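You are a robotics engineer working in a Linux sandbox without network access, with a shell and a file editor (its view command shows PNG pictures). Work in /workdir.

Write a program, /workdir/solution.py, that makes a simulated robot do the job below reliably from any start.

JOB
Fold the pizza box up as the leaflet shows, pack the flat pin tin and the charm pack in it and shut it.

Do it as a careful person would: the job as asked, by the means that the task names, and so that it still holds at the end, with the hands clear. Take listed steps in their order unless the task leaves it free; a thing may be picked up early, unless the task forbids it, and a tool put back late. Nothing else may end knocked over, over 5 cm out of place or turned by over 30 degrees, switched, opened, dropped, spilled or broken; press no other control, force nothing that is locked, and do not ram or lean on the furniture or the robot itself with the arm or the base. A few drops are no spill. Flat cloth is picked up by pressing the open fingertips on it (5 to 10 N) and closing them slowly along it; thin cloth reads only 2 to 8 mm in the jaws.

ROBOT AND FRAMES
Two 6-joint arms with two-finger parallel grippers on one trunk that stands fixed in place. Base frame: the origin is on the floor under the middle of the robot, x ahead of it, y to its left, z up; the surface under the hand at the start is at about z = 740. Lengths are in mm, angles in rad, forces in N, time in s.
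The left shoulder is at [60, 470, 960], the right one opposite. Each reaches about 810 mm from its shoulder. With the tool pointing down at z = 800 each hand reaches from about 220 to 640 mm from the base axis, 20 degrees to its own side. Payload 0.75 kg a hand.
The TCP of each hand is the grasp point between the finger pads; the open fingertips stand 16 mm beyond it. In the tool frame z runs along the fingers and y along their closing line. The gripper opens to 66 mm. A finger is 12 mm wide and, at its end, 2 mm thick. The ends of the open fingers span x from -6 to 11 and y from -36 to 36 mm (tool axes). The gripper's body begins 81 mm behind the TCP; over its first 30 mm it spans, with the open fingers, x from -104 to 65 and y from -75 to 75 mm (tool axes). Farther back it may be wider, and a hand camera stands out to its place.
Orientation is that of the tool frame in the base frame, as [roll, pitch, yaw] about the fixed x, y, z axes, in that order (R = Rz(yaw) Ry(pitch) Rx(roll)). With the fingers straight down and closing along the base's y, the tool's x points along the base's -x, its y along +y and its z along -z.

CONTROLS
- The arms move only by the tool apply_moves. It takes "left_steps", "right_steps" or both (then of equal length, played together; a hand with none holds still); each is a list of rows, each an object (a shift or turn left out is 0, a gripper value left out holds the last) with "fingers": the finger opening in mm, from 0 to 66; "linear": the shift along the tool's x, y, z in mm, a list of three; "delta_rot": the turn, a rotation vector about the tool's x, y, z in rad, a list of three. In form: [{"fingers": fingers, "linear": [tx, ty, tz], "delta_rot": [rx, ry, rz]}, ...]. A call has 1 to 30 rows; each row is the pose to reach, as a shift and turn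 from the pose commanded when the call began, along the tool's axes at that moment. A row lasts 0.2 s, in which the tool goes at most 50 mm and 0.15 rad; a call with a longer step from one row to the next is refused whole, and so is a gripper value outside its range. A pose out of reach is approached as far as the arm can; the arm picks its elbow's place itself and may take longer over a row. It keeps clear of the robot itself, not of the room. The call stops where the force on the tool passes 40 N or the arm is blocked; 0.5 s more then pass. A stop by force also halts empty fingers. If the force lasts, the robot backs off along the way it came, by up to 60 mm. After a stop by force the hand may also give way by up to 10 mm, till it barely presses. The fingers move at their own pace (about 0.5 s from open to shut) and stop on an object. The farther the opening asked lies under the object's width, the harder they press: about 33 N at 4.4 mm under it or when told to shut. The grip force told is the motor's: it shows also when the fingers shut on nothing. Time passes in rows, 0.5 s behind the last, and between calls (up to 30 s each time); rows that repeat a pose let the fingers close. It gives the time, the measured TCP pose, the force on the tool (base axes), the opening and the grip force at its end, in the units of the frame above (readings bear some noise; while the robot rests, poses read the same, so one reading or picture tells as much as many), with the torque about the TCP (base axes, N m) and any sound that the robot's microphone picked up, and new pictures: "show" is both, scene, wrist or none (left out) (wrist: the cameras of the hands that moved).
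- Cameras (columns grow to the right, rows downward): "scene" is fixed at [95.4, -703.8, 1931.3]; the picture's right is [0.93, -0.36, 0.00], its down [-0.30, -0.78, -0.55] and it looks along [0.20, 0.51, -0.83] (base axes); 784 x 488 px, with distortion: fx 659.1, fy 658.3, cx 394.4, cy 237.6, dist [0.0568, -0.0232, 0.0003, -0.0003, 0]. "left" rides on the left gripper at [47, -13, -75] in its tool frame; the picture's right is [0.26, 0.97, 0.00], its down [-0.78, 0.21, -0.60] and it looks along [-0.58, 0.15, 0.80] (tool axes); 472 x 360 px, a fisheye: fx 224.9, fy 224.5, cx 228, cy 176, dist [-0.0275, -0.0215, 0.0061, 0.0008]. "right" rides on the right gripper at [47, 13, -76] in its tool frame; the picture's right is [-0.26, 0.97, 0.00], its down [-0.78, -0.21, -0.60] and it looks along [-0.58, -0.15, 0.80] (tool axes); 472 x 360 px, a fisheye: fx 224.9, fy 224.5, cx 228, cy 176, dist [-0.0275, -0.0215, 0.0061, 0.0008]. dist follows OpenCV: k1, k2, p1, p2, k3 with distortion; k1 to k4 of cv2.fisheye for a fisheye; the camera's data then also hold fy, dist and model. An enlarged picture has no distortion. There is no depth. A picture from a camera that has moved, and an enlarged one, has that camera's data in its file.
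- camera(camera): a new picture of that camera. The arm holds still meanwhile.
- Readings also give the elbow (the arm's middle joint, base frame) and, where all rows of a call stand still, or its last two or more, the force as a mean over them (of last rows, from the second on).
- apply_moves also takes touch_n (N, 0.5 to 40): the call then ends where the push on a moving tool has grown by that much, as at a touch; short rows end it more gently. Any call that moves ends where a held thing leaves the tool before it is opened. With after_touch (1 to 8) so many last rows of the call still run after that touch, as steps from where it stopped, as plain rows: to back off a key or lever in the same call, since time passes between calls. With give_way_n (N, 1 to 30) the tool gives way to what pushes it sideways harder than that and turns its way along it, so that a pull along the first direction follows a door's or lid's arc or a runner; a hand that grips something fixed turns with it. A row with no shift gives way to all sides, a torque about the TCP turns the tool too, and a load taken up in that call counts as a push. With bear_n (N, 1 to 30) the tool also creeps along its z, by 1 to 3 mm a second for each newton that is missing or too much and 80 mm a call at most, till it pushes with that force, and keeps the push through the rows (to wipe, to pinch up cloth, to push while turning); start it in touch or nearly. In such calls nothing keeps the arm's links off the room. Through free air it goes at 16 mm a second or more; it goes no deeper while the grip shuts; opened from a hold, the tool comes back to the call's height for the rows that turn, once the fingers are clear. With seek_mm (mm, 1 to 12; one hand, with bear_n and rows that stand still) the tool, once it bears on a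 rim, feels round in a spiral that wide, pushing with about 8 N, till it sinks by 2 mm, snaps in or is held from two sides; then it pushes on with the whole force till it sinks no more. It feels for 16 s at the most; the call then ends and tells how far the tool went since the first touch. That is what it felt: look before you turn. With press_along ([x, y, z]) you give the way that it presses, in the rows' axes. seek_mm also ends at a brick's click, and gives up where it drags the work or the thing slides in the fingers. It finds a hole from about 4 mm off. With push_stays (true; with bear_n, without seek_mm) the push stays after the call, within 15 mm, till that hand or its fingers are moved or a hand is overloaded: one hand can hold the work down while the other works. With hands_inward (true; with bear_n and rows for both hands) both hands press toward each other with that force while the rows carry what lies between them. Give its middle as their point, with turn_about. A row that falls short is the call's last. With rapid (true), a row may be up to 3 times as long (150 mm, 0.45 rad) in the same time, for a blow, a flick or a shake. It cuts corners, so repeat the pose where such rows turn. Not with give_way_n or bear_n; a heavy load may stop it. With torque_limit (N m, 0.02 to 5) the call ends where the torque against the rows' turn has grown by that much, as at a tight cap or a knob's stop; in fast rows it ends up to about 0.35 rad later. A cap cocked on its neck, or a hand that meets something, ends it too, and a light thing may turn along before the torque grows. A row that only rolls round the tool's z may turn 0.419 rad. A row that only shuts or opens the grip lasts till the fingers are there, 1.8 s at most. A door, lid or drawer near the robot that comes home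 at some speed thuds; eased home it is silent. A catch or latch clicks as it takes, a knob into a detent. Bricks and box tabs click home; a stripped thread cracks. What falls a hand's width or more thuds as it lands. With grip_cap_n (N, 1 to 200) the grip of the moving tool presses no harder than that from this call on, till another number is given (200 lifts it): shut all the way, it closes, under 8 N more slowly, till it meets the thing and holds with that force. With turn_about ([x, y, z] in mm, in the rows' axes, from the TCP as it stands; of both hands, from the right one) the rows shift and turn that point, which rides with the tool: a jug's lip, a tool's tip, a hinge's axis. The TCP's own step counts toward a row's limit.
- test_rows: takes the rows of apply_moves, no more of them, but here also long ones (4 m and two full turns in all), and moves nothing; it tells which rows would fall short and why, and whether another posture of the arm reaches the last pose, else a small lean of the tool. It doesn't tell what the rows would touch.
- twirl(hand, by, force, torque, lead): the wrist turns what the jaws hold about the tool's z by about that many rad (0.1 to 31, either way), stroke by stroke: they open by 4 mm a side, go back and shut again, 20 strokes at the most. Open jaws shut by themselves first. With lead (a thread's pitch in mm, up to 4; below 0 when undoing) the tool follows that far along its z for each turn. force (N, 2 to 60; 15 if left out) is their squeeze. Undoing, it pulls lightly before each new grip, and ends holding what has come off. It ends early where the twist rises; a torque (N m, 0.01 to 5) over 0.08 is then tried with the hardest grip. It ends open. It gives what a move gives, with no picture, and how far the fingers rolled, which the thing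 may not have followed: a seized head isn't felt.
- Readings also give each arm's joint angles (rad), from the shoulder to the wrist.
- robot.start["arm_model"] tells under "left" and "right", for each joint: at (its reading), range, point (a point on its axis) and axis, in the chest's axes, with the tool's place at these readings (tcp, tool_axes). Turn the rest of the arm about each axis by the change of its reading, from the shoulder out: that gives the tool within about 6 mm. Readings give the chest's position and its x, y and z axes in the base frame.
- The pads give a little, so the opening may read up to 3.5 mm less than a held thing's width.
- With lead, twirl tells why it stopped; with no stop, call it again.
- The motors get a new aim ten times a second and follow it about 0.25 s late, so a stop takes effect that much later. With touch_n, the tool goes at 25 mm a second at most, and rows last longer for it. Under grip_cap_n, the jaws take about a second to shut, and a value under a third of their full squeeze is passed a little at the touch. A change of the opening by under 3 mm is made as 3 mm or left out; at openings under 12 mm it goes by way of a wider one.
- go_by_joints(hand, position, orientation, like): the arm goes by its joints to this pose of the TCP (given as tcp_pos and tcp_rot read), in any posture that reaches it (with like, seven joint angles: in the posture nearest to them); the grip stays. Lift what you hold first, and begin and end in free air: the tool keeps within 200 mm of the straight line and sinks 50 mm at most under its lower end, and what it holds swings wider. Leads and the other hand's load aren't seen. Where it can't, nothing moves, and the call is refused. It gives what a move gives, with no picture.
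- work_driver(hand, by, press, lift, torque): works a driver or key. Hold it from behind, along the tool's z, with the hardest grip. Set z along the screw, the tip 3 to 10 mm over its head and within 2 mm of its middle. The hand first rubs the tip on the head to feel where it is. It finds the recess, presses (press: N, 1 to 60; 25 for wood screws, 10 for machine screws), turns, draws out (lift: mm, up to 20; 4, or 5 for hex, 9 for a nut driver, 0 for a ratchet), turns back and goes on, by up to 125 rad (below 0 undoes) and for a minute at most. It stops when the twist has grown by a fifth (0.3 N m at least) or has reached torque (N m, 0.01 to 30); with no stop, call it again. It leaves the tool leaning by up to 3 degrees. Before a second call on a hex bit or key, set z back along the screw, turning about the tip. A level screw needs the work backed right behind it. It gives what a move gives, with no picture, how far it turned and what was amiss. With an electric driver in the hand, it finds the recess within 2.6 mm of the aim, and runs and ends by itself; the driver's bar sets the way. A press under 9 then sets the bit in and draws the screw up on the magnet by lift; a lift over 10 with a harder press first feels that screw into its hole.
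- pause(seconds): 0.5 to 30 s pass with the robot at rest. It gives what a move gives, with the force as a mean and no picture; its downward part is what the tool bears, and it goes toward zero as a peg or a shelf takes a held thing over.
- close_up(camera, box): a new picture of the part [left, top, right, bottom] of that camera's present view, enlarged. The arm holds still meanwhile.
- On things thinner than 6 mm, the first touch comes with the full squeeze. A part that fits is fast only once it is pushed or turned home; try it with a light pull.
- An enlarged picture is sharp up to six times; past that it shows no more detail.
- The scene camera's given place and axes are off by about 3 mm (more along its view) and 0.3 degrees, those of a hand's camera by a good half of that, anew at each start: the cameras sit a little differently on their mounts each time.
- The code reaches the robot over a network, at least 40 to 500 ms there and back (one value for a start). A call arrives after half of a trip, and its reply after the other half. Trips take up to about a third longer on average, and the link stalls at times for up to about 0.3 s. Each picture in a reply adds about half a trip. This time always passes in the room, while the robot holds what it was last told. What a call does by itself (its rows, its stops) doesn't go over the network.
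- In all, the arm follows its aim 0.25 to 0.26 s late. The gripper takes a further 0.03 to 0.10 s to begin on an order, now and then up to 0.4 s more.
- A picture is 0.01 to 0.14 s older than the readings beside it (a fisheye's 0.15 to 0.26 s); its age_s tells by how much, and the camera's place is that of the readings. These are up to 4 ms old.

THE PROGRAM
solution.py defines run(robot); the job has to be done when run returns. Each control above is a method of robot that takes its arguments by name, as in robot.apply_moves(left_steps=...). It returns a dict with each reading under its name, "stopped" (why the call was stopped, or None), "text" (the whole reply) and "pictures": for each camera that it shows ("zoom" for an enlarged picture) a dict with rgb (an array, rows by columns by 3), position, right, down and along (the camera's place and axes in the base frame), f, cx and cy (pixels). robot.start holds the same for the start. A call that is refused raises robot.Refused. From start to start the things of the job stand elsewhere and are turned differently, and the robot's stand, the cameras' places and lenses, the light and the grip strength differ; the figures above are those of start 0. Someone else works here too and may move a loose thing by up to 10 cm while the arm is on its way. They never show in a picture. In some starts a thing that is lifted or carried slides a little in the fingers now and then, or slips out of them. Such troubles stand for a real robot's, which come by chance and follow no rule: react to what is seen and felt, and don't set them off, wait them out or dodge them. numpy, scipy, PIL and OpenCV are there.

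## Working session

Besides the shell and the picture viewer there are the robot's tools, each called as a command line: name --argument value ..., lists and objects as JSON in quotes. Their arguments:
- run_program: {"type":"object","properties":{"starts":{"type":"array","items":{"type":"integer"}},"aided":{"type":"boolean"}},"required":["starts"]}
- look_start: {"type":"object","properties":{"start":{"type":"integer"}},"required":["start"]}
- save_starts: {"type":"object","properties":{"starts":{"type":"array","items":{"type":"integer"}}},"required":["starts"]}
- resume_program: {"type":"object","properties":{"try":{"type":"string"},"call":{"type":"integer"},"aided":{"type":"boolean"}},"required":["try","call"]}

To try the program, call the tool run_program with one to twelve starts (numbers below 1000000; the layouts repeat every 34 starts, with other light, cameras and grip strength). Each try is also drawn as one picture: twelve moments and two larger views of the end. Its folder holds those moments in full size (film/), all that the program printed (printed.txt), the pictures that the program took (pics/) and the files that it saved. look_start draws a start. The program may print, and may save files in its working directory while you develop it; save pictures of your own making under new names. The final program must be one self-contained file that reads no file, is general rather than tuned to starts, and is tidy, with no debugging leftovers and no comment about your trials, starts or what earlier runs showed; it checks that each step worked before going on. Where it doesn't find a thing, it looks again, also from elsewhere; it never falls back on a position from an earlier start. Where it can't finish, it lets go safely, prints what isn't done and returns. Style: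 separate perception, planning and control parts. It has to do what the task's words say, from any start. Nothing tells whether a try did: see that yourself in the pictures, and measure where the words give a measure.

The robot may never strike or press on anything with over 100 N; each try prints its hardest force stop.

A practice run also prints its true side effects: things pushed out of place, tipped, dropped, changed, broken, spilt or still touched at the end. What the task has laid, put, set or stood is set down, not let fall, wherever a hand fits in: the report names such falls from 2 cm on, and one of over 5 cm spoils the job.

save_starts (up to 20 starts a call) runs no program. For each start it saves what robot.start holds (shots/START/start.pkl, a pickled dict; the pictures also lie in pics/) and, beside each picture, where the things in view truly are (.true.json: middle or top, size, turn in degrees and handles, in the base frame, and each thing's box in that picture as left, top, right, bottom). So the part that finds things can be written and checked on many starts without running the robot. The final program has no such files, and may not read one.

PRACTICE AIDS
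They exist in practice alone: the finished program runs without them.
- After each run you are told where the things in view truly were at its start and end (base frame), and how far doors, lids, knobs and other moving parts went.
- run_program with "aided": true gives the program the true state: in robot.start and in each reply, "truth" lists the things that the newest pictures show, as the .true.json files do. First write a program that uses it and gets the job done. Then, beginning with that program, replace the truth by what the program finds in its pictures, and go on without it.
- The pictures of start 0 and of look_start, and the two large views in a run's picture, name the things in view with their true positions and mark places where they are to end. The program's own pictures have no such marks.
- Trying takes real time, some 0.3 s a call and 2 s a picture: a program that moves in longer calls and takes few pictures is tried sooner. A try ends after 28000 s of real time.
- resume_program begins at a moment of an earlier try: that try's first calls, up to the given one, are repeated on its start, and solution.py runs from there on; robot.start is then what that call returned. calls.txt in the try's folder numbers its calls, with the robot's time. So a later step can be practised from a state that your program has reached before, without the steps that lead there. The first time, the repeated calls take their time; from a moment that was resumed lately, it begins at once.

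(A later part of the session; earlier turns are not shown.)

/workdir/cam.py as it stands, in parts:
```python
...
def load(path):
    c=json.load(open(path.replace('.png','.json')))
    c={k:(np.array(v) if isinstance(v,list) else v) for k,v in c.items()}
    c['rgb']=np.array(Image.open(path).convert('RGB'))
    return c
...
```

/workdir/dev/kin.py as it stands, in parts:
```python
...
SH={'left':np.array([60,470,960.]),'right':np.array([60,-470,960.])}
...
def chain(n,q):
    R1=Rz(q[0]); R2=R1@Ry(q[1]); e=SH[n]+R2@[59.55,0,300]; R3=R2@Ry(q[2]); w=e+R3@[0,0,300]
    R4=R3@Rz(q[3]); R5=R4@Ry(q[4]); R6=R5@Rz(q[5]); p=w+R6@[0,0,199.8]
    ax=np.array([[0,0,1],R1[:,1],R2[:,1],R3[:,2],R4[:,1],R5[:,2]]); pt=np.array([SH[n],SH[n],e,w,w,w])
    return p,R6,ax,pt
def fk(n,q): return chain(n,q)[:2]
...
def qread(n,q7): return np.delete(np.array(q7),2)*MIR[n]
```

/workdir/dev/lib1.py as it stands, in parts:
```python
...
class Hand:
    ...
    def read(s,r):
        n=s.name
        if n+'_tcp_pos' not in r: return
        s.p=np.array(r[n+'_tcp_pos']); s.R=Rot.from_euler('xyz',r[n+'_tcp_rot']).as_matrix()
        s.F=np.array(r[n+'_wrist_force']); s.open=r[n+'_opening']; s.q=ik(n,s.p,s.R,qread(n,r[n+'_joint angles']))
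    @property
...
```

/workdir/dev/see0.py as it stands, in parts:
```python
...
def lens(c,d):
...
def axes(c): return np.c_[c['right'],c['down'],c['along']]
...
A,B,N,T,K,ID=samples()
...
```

View /workdir/m0.png

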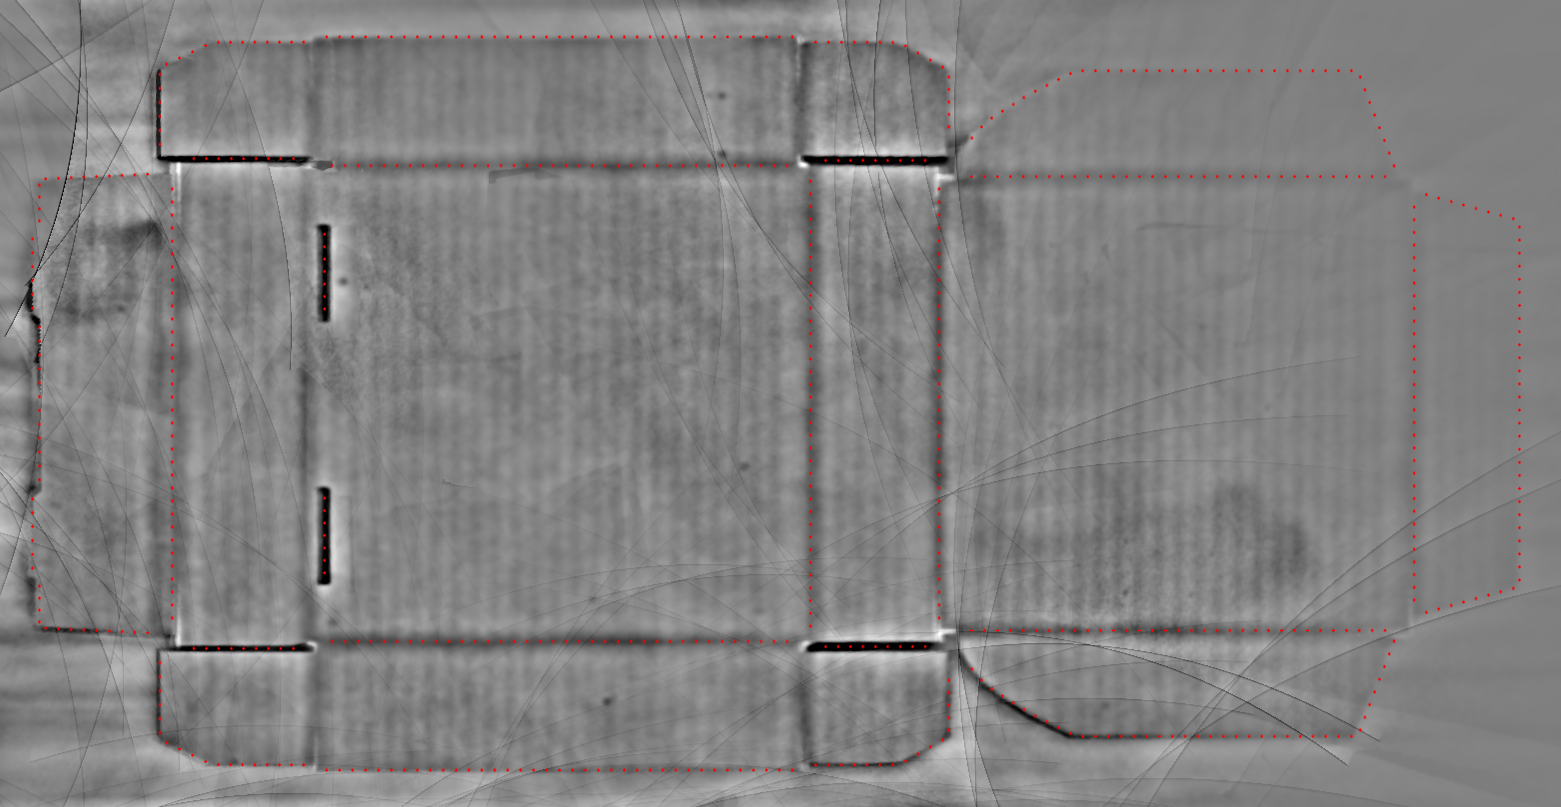

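```bash
cd /workdir && cat > dev/t5.py <<'EOF'
import sys,time; sys.path.insert(0,'dev')
from see0 import *
from kin import *
np.set_printoptions(precision=2,suppress=True,linewidth=180)
for s in (0,5,22):
    r=pickle.load(open(f'shots/{s}/start.pkl','rb'))
    for n in ('right','left'):
        p,R=fk(n,qread(n,r[n+'_joint angles'])); print(s,n,p-r[n+'_tcp_pos'],np.degrees(Rot.from_matrix(R.T@Rot.from_euler('xyz',r[n+'_tcp_rot']).as_matrix()).as_rotvec()),r[n+'_joint angles'][2])
def design(d,terms):
    n=d['hand']; p,R,ax,pt=chain(n,d['q']); J=np.vstack([np.cross(ax,p-pt).T,ax.T])
    g=np.einsum('ij,ij->i',np.cross(p-R@[-10,0,110]-pt,[0,0,-1]),ax)/1000
    cols=[]; k=np.pi/180
    if 'off' in terms: cols.append(J*k)
    if 'pos' in terms: cols.append((J*np.array([1,1,1,0,0,0])[:,None])[:,:5]*k)
    if 'g' in terms: cols.append((J*g)[:,[1,2,4]]*k)
    if 'g1' in terms: cols.append((J*g)[:,[1]]*k)
    if 'cam' in terms: cols.append(np.block([[R,np.zeros((3,2))],[np.zeros((3,3)),R[:,:2]*k]]))
    if 'shift' in terms: cols.append(np.block([[np.eye(3)],[np.zeros((3,3))]]))
    if 'tilt' in terms: cols.append(np.block([[np.cross(np.eye(3),p-SH[n]).T[:,:2]],[np.eye(3)[:,:2]]])*k)
    if 'len' in terms: cols.append(np.block([[((pt[2]-pt[1])/306)[:,None],((pt[3]-pt[2])/300)[:,None]],[np.zeros((3,2))]]))
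    return np.hstack(cols)
GG={}
for st in (22,0,5):
    D=pickle.load(open(f'dev/fit{st}.pkl','rb'))
    for hand in ('right','left'): GG[st,hand]=[d for d in D if d['hand']==hand and d['fit'][2]>.58 and d['fit'][3]['n']>240]
for terms in (['off','cam'],['off','cam','pos'],['off','cam','shift'],['off','cam','shift','tilt'],['off','cam','shift','g'],['off','cam','shift','len'],['off','cam','shift','pos'],['off','cam','len','g']):
    print(terms)
    for key,G in GG.items():
            M=[design(d,terms) for d in G]; y=[np.r_[d['err'][0],d['err'][1]] for d in G]
            fl=np.diag([.3,.3,.3,.001,.001,.001])**2
            Lw=[np.linalg.cholesky(np.linalg.inv(np.linalg.inv(d['fit'][3]['H'])*2+fl)).T for d in G]; w=np.ones(len(G))
            for it in range(5):
                x=np.linalg.lstsq(np.vstack([a*l@m for a,l,m in zip(w,Lw,M)]),np.concatenate([a*l@v for a,l,v in zip(w,Lw,y)]),rcond=None)[0]
                r=np.array([v-m@x for m,v in zip(M,y)]); e=np.array([np.linalg.norm(l@v) for l,v in zip(Lw,r)]); w=1/np.sqrt(1+(e/np.median(e)/1.5)**4)
            print('  ',key[0],key[1][0],round(np.median(e),1),x)
EOF
python3 dev/t5.py
```

```text
0 right [0.16 0.55 0.51] [ 0.16 -0.04  0.03] 0.0
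0 left [ 0.19  0.45 -0.09] [ 0.12 -0.05  0.04] 0.0
5 right [ 0.32 -0.1  -0.12] [ 0.02 -0.    0.02] 0.0
5 left [ 0.22 -0.06 -0.02] [-0.01  0.03 -0.14] 0.0
22 right [-0.09 -0.21 -0.02] [ 0.01 -0.01  0.03] 0.0
22 left [-0.11 -0.03  0.09] [-0.02 -0.07 -0.05] 0.0
['off', 'cam']
   22 r 2.8 [ 0.51 -0.63  0.85 -0.51 -1.75 -4.24  1.4   1.74 -1.05  0.08 -0.21]
   22 l 3.0 [ 1.4  -0.46  0.14 -3.69  0.91 -6.87  3.21 -2.32 -4.48 -0.15 -0.56]
   0 r 3.0 [ 0.19 -0.16  0.12  0.02 -0.54  0.91  0.89  2.22 -1.36  0.02 -0.16]
   0 l 4.7 [ 1.97 -0.19 -0.26 -3.7   3.19 -0.84 -1.25  4.16 -0.26  0.39 -0.1 ]
   5 r 3.5 [ 0.26  0.61 -1.1  -1.78  1.84 -0.93 -1.45  2.43  0.51  0.13 -0.03]
   5 l 3.4 [-1.16 -0.73  1.62  2.15 -2.94 -0.16 -0.18  0.03 -0.85 -0.33 -0.1 ]
['off', 'cam', 'pos']
   22 r 2.5 [ 0.42 -0.23  0.37 -0.72 -1.91 -4.25 -0.05 -0.25  0.35  0.9   0.61  0.66  1.   -1.57 -0.03 -0.09]
   22 l 3.0 [ 1.32 -0.32 -0.18 -3.85  0.8  -6.85  0.03  0.01  0.16  0.53  0.58  2.15 -2.35 -5.08 -0.18 -0.27]
   0 r 2.3 [ 0.26 -0.14 -0.13 -0.2  -0.51  1.09 -0.26  0.11  0.12  1.    0.33  0.38  1.87 -1.75 -0.04 -0.06]
   0 l 2.9 [ 1.29 -0.26 -0.35 -4.1   3.54 -1.33  0.62  0.11  0.02  1.25 -0.63 -1.14  2.32 -0.64 -0.01 -0.01]
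   5 r 3.1 [ 0.73  0.23 -0.47 -1.99  1.72 -0.33 -0.75  0.2  -0.49  1.06 -0.15 -1.14  2.34  1.38  0.06 -0.16]
   5 l 3.2 [-0.72 -0.21  0.69  2.26 -2.67  0.21 -0.39 -0.26  0.64 -0.61  0.08 -0.68  0.46 -1.69 -0.25 -0.06]
['off', 'cam', 'shift']
   22 r 2.3 [ 0.09 -0.21  0.5  -0.52 -1.84 -4.59  1.01  1.14  0.21  0.06 -0.17 -4.65  1.31  2.95]
   22 l 1.9 [ 1.14 -0.48 -0.3  -3.74  0.89 -7.05  1.4  -1.98 -3.87 -0.14 -0.18 -0.23  5.59 -2.85]
   0 r 2.6 [-0.07  0.06 -0.08 -0.02 -0.56  0.71  0.85  1.99 -1.09  0.   -0.16 -2.66  1.36  1.12]
   0 l 2.6 [ 1.01 -0.8   0.15 -3.91  3.39 -1.62 -1.09  2.08 -3.17  0.08 -0.01 11.53  4.66 -6.19]
   5 r 2.2 [ 0.49  0.17 -0.14 -1.81  1.6  -0.67 -0.49  2.46 -0.1   0.11 -0.24  5.67  2.24  1.04]
   5 l 2.5 [-0.72  0.19  0.2   2.27 -2.71  0.22 -1.14  0.59 -1.07 -0.27  0.01 -7.75  1.19  0.18]
['off', 'cam', 'shift', 'tilt']
   22 r 2.2 [ 0.12 -0.24  0.55 -0.41 -1.83 -4.6   0.91  0.88  0.11 -0.03 -0.17 -5.05  1.56  1.61 -0.11 -0.3 ]
   22 l 1.9 [ 1.1   0.07 -0.35 -3.77  0.82 -7.09  1.34 -1.86 -4.02 -0.11 -0.13 -0.33  6.17 -3.16 -0.37 -0.37]
   0 r 2.0 [-0.05  0.54 -0.06  0.14 -0.59  0.71  0.64  1.77 -1.28 -0.1  -0.12 -3.55  1.35 -0.49  0.16 -0.73]
   0 l 2.3 [ 0.94 -0.41  0.14 -3.86  3.3  -1.67 -1.3   1.81 -3.05  0.02  0.07 12.52  5.6  -5.18 -0.35 -0.01]
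   5 r 2.2 [ 0.53 -0.14  0.05 -1.7   1.58 -0.66 -0.71  2.07  0.32 -0.01 -0.21  5.56  2.87  0.22 -0.28 -0.15]
   5 l 1.9 [-0.77  0.41  0.15  1.93 -2.83  0.2  -1.22  0.41 -1.37 -0.2  -0.   -7.75  1.69 -0.16  0.17 -0.55]
['off', 'cam', 'shift', 'g']
   22 r 2.2 [ 0.1  -0.53  0.47 -0.49 -1.92 -4.6   0.28  0.83  1.82  0.98  1.22  0.73  0.09 -0.13 -4.24  1.5   2.88]
   22 l 1.8 [ 1.09 -1.18  0.27 -3.73  0.95 -7.09  0.79 -1.04 -2.08  1.47 -2.04 -4.71 -0.15 -0.19  0.88  4.83 -4.94]
   0 r 2.4 [-0.06 -1.04  0.35  0.02 -0.46  0.69  1.14 -0.16  0.84  0.66  2.24 -1.54  0.06 -0.1  -1.38  2.11 -2.09]
   0 l 2.3 [ 0.89 -1.79  1.43 -3.87  3.59 -1.77  1.2  -3.27 -4.23 -0.84  2.02 -5.19  0.09 -0.1  13.76  3.54 -9.73]
   5 r 2.0 [ 0.5  -0.04  0.04 -1.79  1.43 -0.68  0.28  0.13  3.32 -0.4   2.54  1.28  0.14 -0.21  6.09  2.33  2.63]
   5 l 2.4 [-0.74  0.07  1.16  2.29 -2.67  0.19  0.41 -3.76  4.06 -1.09  0.53 -1.54 -0.26 -0.01 -7.69  1.38 -0.07]
['off', 'cam', 'shift', 'len']
   22 r 2.2 [ 0.1  -0.29  0.53 -0.51 -1.84 -4.59  0.96  1.22 -0.16  0.07 -0.15 -3.95  1.89  1.92 -0.2  -0.84]
   22 l 1.9 [ 1.13 -0.51 -0.26 -3.76  0.85 -7.05  1.39 -2.03 -4.07 -0.16 -0.15  0.44  4.9  -3.21 -0.29 -0.78]
   0 r 2.4 [-0.05 -0.18 -0.04 -0.03 -0.46  0.73  0.7   2.23 -2.35  0.04 -0.12 -0.7   2.96 -2.94 -0.07 -2.66]
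   0 l 2.6 [ 0.98 -0.87  0.25 -3.93  3.33 -1.64 -1.18  2.02 -3.4   0.06  0.02 12.7   3.78 -6.78 -0.21 -1.22]
   5 r 2.2 [ 0.55  0.12 -0.1  -1.82  1.6  -0.6  -0.53  2.56 -0.02  0.11 -0.22  6.25  2.1  -0.27  0.92 -0.76]
   5 l 2.4 [-0.73  0.03  0.29  2.27 -2.6   0.2  -1.23  0.62 -0.98 -0.26 -0.01 -9.02  3.44 -2.03  2.75  0.84]
['off', 'cam', 'shift', 'pos']
   22 r 1.9 [ 0.17 -0.11  0.31 -0.67 -1.85 -4.46 -0.08 -0.11  0.31  0.66  0.14  0.79  0.97 -0.24  0.01 -0.14 -3.32  1.15  3.02]
   22 l 1.9 [ 1.29 -0.47 -0.36 -3.84  0.98 -6.87 -0.23  0.03  0.14  0.41 -0.26  1.51 -2.17 -3.49 -0.17 -0.19 -0.15  5.72 -1.59]
   0 r 2.1 [ 0.18 -0.06 -0.09 -0.16 -0.56  1.02 -0.32  0.2   0.18  0.87  0.28  0.54  1.97 -1.46 -0.01 -0.08 -0.65  1.54  2.37]
   0 l 2.8 [ 1.02 -0.5  -0.14 -4.06  3.45 -1.56  0.2  -0.32  0.05  0.51 -0.09 -1.05  1.7  -3.05 -0.02 -0.    8.85  3.92 -7.59]
   5 r 2.1 [ 0.55  0.12 -0.06 -2.04  1.51 -0.47 -0.07  0.09 -0.09  0.77  0.35 -0.61  1.93 -0.52 -0.01 -0.21  6.64  2.12  0.81]
   5 l 2.3 [-0.74  0.06  0.26  2.34 -2.62  0.16 -0.16 -0.26 -0.06 -0.47 -0.31 -1.14  0.4  -1.42 -0.27 -0.03 -5.8   3.77 -4.31]
['off', 'cam', 'len', 'g']
   22 r 2.9 [ 0.48 -1.53  1.38 -0.45 -1.92 -4.31  1.19 -0.68 -0.01  0.76  1.63  0.06  0.12 -0.07 -0.22 -0.17]
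   22 l 2.5 [ 1.41 -0.76 -0.3  -3.72  0.68 -6.81  0.4   1.13 -3.63  1.97 -1.76 -4.02 -0.11 -0.24 -3.3  -1.1 ]
   0 r 2.7 [ 0.18 -0.66  0.25  0.05 -0.67  0.89  0.62  0.11  2.57  0.54  2.31 -0.15  0.08 -0.04 -0.01 -0.54]
   0 l 4.3 [ 1.98  1.22 -2.02 -3.73  3.38 -0.81 -2.    4.44 -4.14 -0.93  3.99 -1.62  0.36 -0.17 -0.42 -0.01]
   5 r 2.8 [ 0.28  0.2  -1.04 -1.81  1.92 -0.88  0.16  1.53 -0.45 -0.97  2.25  0.14  0.09 -0.16  1.27  3.34]
   5 l 2.9 [-1.19 -1.3   3.09  2.23 -2.87 -0.18  2.28 -8.28  7.52 -0.6   0.05 -2.5  -0.31 -0.   -2.33 -1.6 ]
```

```bash
cd /workdir && cat > dev/t6.py <<'EOF'
import sys,time; sys.path.insert(0,'dev')
from see0 import *
from PIL import Image
ims=[]
D=pickle.load(open('dev/fit0.pkl','rb'))
for hand in ('right','left'):
    G=[d for d in D if d['hand']==hand]; m=np.mean([d['pic']['rgb'].astype(float) for d in G],0); c=G[0]['pic']; d=G[0]
    P=d['R'].T@(c['position']-d['p']); Rc=d['R'].T@axes(c); print(hand,P,Rc.T.round(4))
    k=3; im=cv2.resize(np.clip(255*(m/255)**.55,0,255).astype(np.uint8)[60:330,60:400],None,fx=k,fy=k,interpolation=cv2.INTER_CUBIC)
    for s in (1,-1):
        for x in (-20,-10,0,10,20):
            for z in range(-50,17,2):
                u=(lens(c,(np.array([x,s*33,z])-P)@Rc)+.5-[60,60])*k
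                cv2.circle(im,(int(u[0]),int(u[1])),2 if z%10==0 else 1,(255,0,0) if x==0 else (0,120,255),-1)
    ims.append(im)
Image.fromarray(np.hstack(ims)).save('m0.png')
EOF
python3 dev/t6.py
```

```text
right [ 47.80780926  12.81485044 -76.15466487] [[-2.558e-01  9.668e-01 -5.000e-04]
 [-7.771e-01 -2.060e-01 -5.948e-01]
 [-5.751e-01 -1.517e-01  8.039e-01]]
left [ 48.23576307 -12.23222191 -75.68840009] [[ 2.555e-01  9.668e-01  7.000e-04]
 [-7.747e-01  2.052e-01 -5.981e-01]
 [-5.784e-01  1.522e-01  8.014e-01]]
```

View /workdir/m0.png

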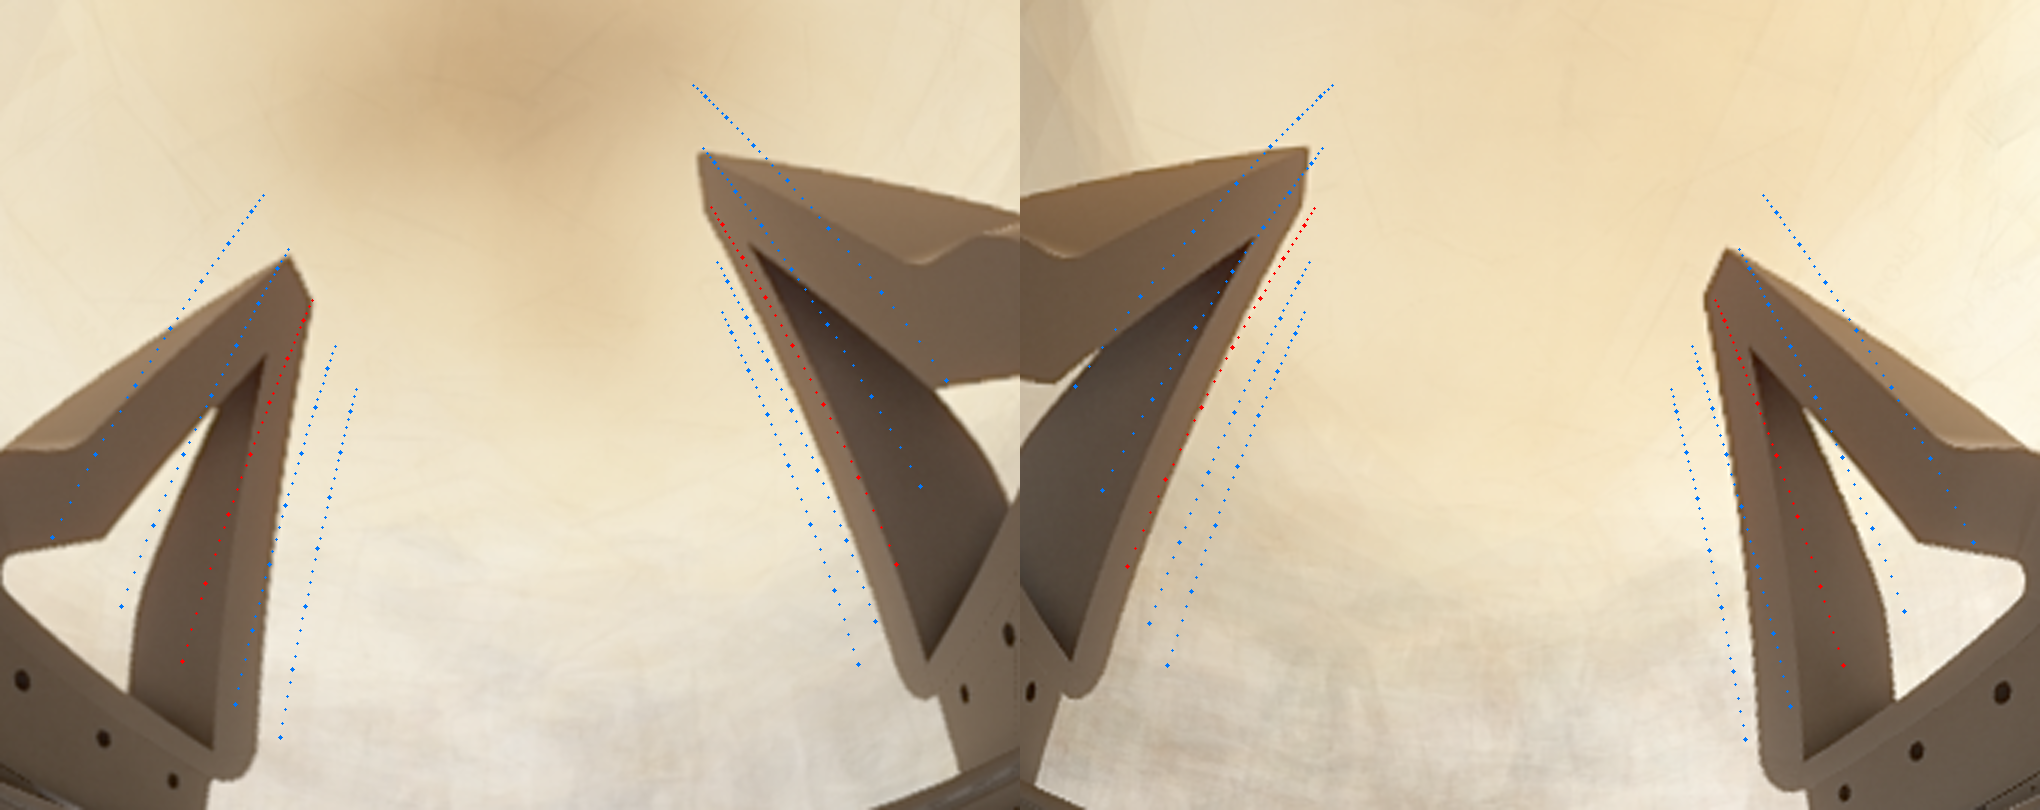

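```bash
cd /workdir && cat > dev/t7.py <<'EOF'
import sys,time; sys.path.insert(0,'dev')
from see0 import *
from scipy.optimize import least_squares
np.set_printoptions(precision=2,suppress=True,linewidth=180)
# silhouette lines in the plane of the pad: (x,z) end points; for the finger at y=s*33
obs=[]
def edgepts(f,c,P,Rc,a,b,n=8,span=9):
    X=a+(b-a)*np.linspace(0,1,n)[:,None]; u=lens(c,(X-P)@Rc); t=lens(c,(X+(b-a)*.01-P)@Rc)-u; t/=np.linalg.norm(t,axis=1)[:,None]; nn=t[:,::-1]*[1,-1]
    d=np.arange(-span,span+.01,.25); uv=(u[:,None]+nn[:,None]*d[None,:,None]).astype(np.float32)
    I=cv2.remap(f,uv[...,0],uv[...,1],cv2.INTER_LINEAR); g=np.abs(gaussian_filter1d(I,3,axis=1,order=1)); k=g[:,1:-1].argmax(1)+1; r=np.arange(n)
    s0,s1,s2=g[r,k-1],g[r,k],g[r,k+1]; dd=d[k]+.25*(s2-s0)/(2*np.maximum(2*s1-s0-s2,1e-9))
    return u+nn*dd[:,None],nn,s1
for st in range(34):
    r=pickle.load(open(f'shots/{st}/start.pkl','rb'))
    for n in ('right','left'):
        c=r['pictures'][n]; R=Rot.from_euler('xyz',r[n+'_tcp_rot']).as_matrix(); P=R.T@(np.array(c['position'])-r[n+'_tcp_pos']); Rc=R.T@axes(c)
        f=c['rgb'].astype(np.float32).mean(2); o=dict(c=c,P=P,Rc=Rc,n=n,st=st,E=[],op=r[n+'_opening'])
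        for s in (1,-1):
            for j,(a,b) in enumerate((((2.5,33,15.5),(7.5,33,15.5)),((-2,33,10),(-14,33,-30)),((11,37,11),(13.5,52,-10)))):
                a=np.array(a)*[1,s,1.]; b=np.array(b)*[1,s,1.]
                o['E'].append((s,j,a,b)+edgepts(f,c,P,Rc,a,b,span=9 if j!=2 else 12))
        obs.append(o)
for n in ('right','left'): 
    PP=np.array([o['P'] for o in obs if o['n']==n]); print(n,PP.mean(0),PP.std(0), np.mean([o['Rc'].T for o in obs if o['n']==n],0).round(4).tolist())
print([o['op'] for o in obs][:12])
def resid(L,T):
    out=[]
    for o,t in zip(obs,T):
        for s,j,a,b,u,nn,g in o['E']:
            A3,B3=L[j]*[1,s,1]; X=A3+(B3-A3)*np.linspace(-.6,1.6,45)[:,None]; v=lens(o['c'],(X-o['P']-t)@o['Rc'])
            k=np.clip(np.linalg.norm(v[None]-u[:,None],axis=2).argmin(1),1,43); tt=v[k+1]-v[k-1]; tt/=np.linalg.norm(tt,axis=1)[:,None]
            out.append(((u-v[k])*(tt[:,::-1]*[1,-1])).sum(1))
    return np.array(out).reshape(len(obs),-1)
def mk(x): return np.array([[[2.5,33,x[0]],[7.5,33,x[1]]],[[x[2],33,10],[x[3],33,-30]],[[x[4],x[5],11],[x[6],x[7],-10]]])
x=np.array([15.5,15.5,-2,-14,11,37,13.5,52]); T=np.zeros((len(obs),3)); x0=x.copy()
for it in range(5):
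    x=least_squares(lambda x:np.r_[resid(mk(x),T).ravel(),(x-x0)*.1],x,loss='soft_l1',f_scale=.5).x
    r0=resid(mk(x),T); J=np.stack([resid(mk(x),T+e*.1)-r0 for e in np.eye(3)],-1)*10
    for i in range(len(obs)):
        dt=np.zeros(3)
        for k in range(6):
            w=1/(1+((r0[i]+J[i]@dt)/(.5 if k else 5))**2); dt=-np.linalg.solve(J[i].T@(J[i]*w[:,None])+np.eye(3)*.1,J[i].T@(w*r0[i])+T[i]*.1)
        T[i]+=dt
    T-=T.mean(0)*[1,0,1]
    r=resid(mk(x),T); print(x,np.median(abs(r)),T.std(0),T[0::2].mean(0),T[1::2].mean(0))
print(np.median(r.reshape(len(obs),6,8)[0::2],0)); print(np.median(r.reshape(len(obs),6,8)[1::2],0))
for i,o in enumerate(obs):
    if o['st'] in (0,5,22): print(o['st'],o['n'],T[i],o['P'])
print((T+[o['P'] for o in obs])[0::2].std(0))
EOF
python3 dev/t7.py
```

```text
right [ 48.    12.79 -75.92] [0.17 0.17 0.15] [[-0.2558, 0.9667, -0.0001], [-0.7758, -0.2053, -0.5967], [-0.5769, -0.1525, 0.8025]]
left [ 48.16 -12.21 -75.64] [0.12 0.18 0.14] [[0.2561, 0.9666, -0.0001], [-0.7757, 0.2055, -0.5967], [-0.5768, 0.1529, 0.8025]]
[65.9, 65.9, 66.0, 66.0, 66.1, 66.1, 65.9, 65.9, 65.9, 65.9, 66.0, 66.0]
[16.   15.99 -1.19 -9.46  9.82 39.61 14.34 47.5 ] 0.2807351741518319 [1.5  1.21 1.72] [-0.01 -0.32  0.13] [ 0.01  0.4  -0.13]
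[15.62 15.66 -0.94 -9.51 10.39 37.62 14.77 46.03] 0.20623146383734176 [1.49 1.23 1.72] [-0.   -0.34  0.11] [ 0.    0.41 -0.11]
[15.6  15.62 -0.92 -9.51 10.46 37.34 14.83 45.79] 0.20750984109861986 [1.48 1.23 1.71] [-0.01 -0.35  0.12] [ 0.01  0.41 -0.12]
[15.59 15.61 -0.92 -9.5  10.48 37.27 14.85 45.71] 0.20748237679465636 [1.48 1.23 1.71] [-0.01 -0.35  0.12] [ 0.01  0.41 -0.12]
[15.59 15.61 -0.92 -9.5  10.49 37.25 14.86 45.68] 0.20782800232899704 [1.48 1.23 1.71] [-0.01 -0.35  0.12] [ 0.01  0.42 -0.12]
[[ 0.32  0.26  0.23  0.23  0.18  0.17  0.14  0.15]
 [ 0.13  0.63  1.39  2.09  2.78  3.42  3.71 -0.33]
 [ 0.07  0.08  0.08  0.01  0.09  0.08 -0.    0.12]
 [ 0.14  0.17  0.16  0.2   0.15  0.22  0.18  0.18]
 [ 0.19  0.2   0.19  0.14  0.21  0.21  0.23  0.24]
 [ 0.05  0.04  0.01 -0.01  0.04  0.07  0.03  0.07]]
[[-0.04 -0.08 -0.05 -0.08 -0.03 -0.1  -0.07 -0.08]
 [-0.28 -0.24 -0.16 -0.07 -0.09 -0.09 -0.08 -0.04]
 [-0.04  0.03  0.    0.04  0.03 -0.07  0.03  0.01]
 [-0.18 -0.21 -0.19 -0.17 -0.2  -0.14 -0.08 -0.08]
 [-0.16 -0.69 -1.29 -1.96 -2.75 -3.23 -3.83 -2.94]
 [ 0.07  0.04 -0.01  0.04 -0.    0.05  0.01  0.05]]
0 right [ 1.1   0.39 -1.49] [ 47.83  12.94 -75.76]
0 left [ 0.1   2.28 -1.31] [ 48.16 -12.43 -75.68]
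5 right [ 0.04  0.79 -1.  ] [ 47.98  12.75 -75.92]
5 left [-0.28  0.83 -1.38] [ 48.26 -12.08 -75.5 ]
22 right [ 1.02 -0.17 -1.59] [ 48.19  12.52 -75.63]
22 left [ 2.77 -1.37 -4.37] [ 48.2  -12.03 -75.71]
[1.36 1.11 1.65]
```

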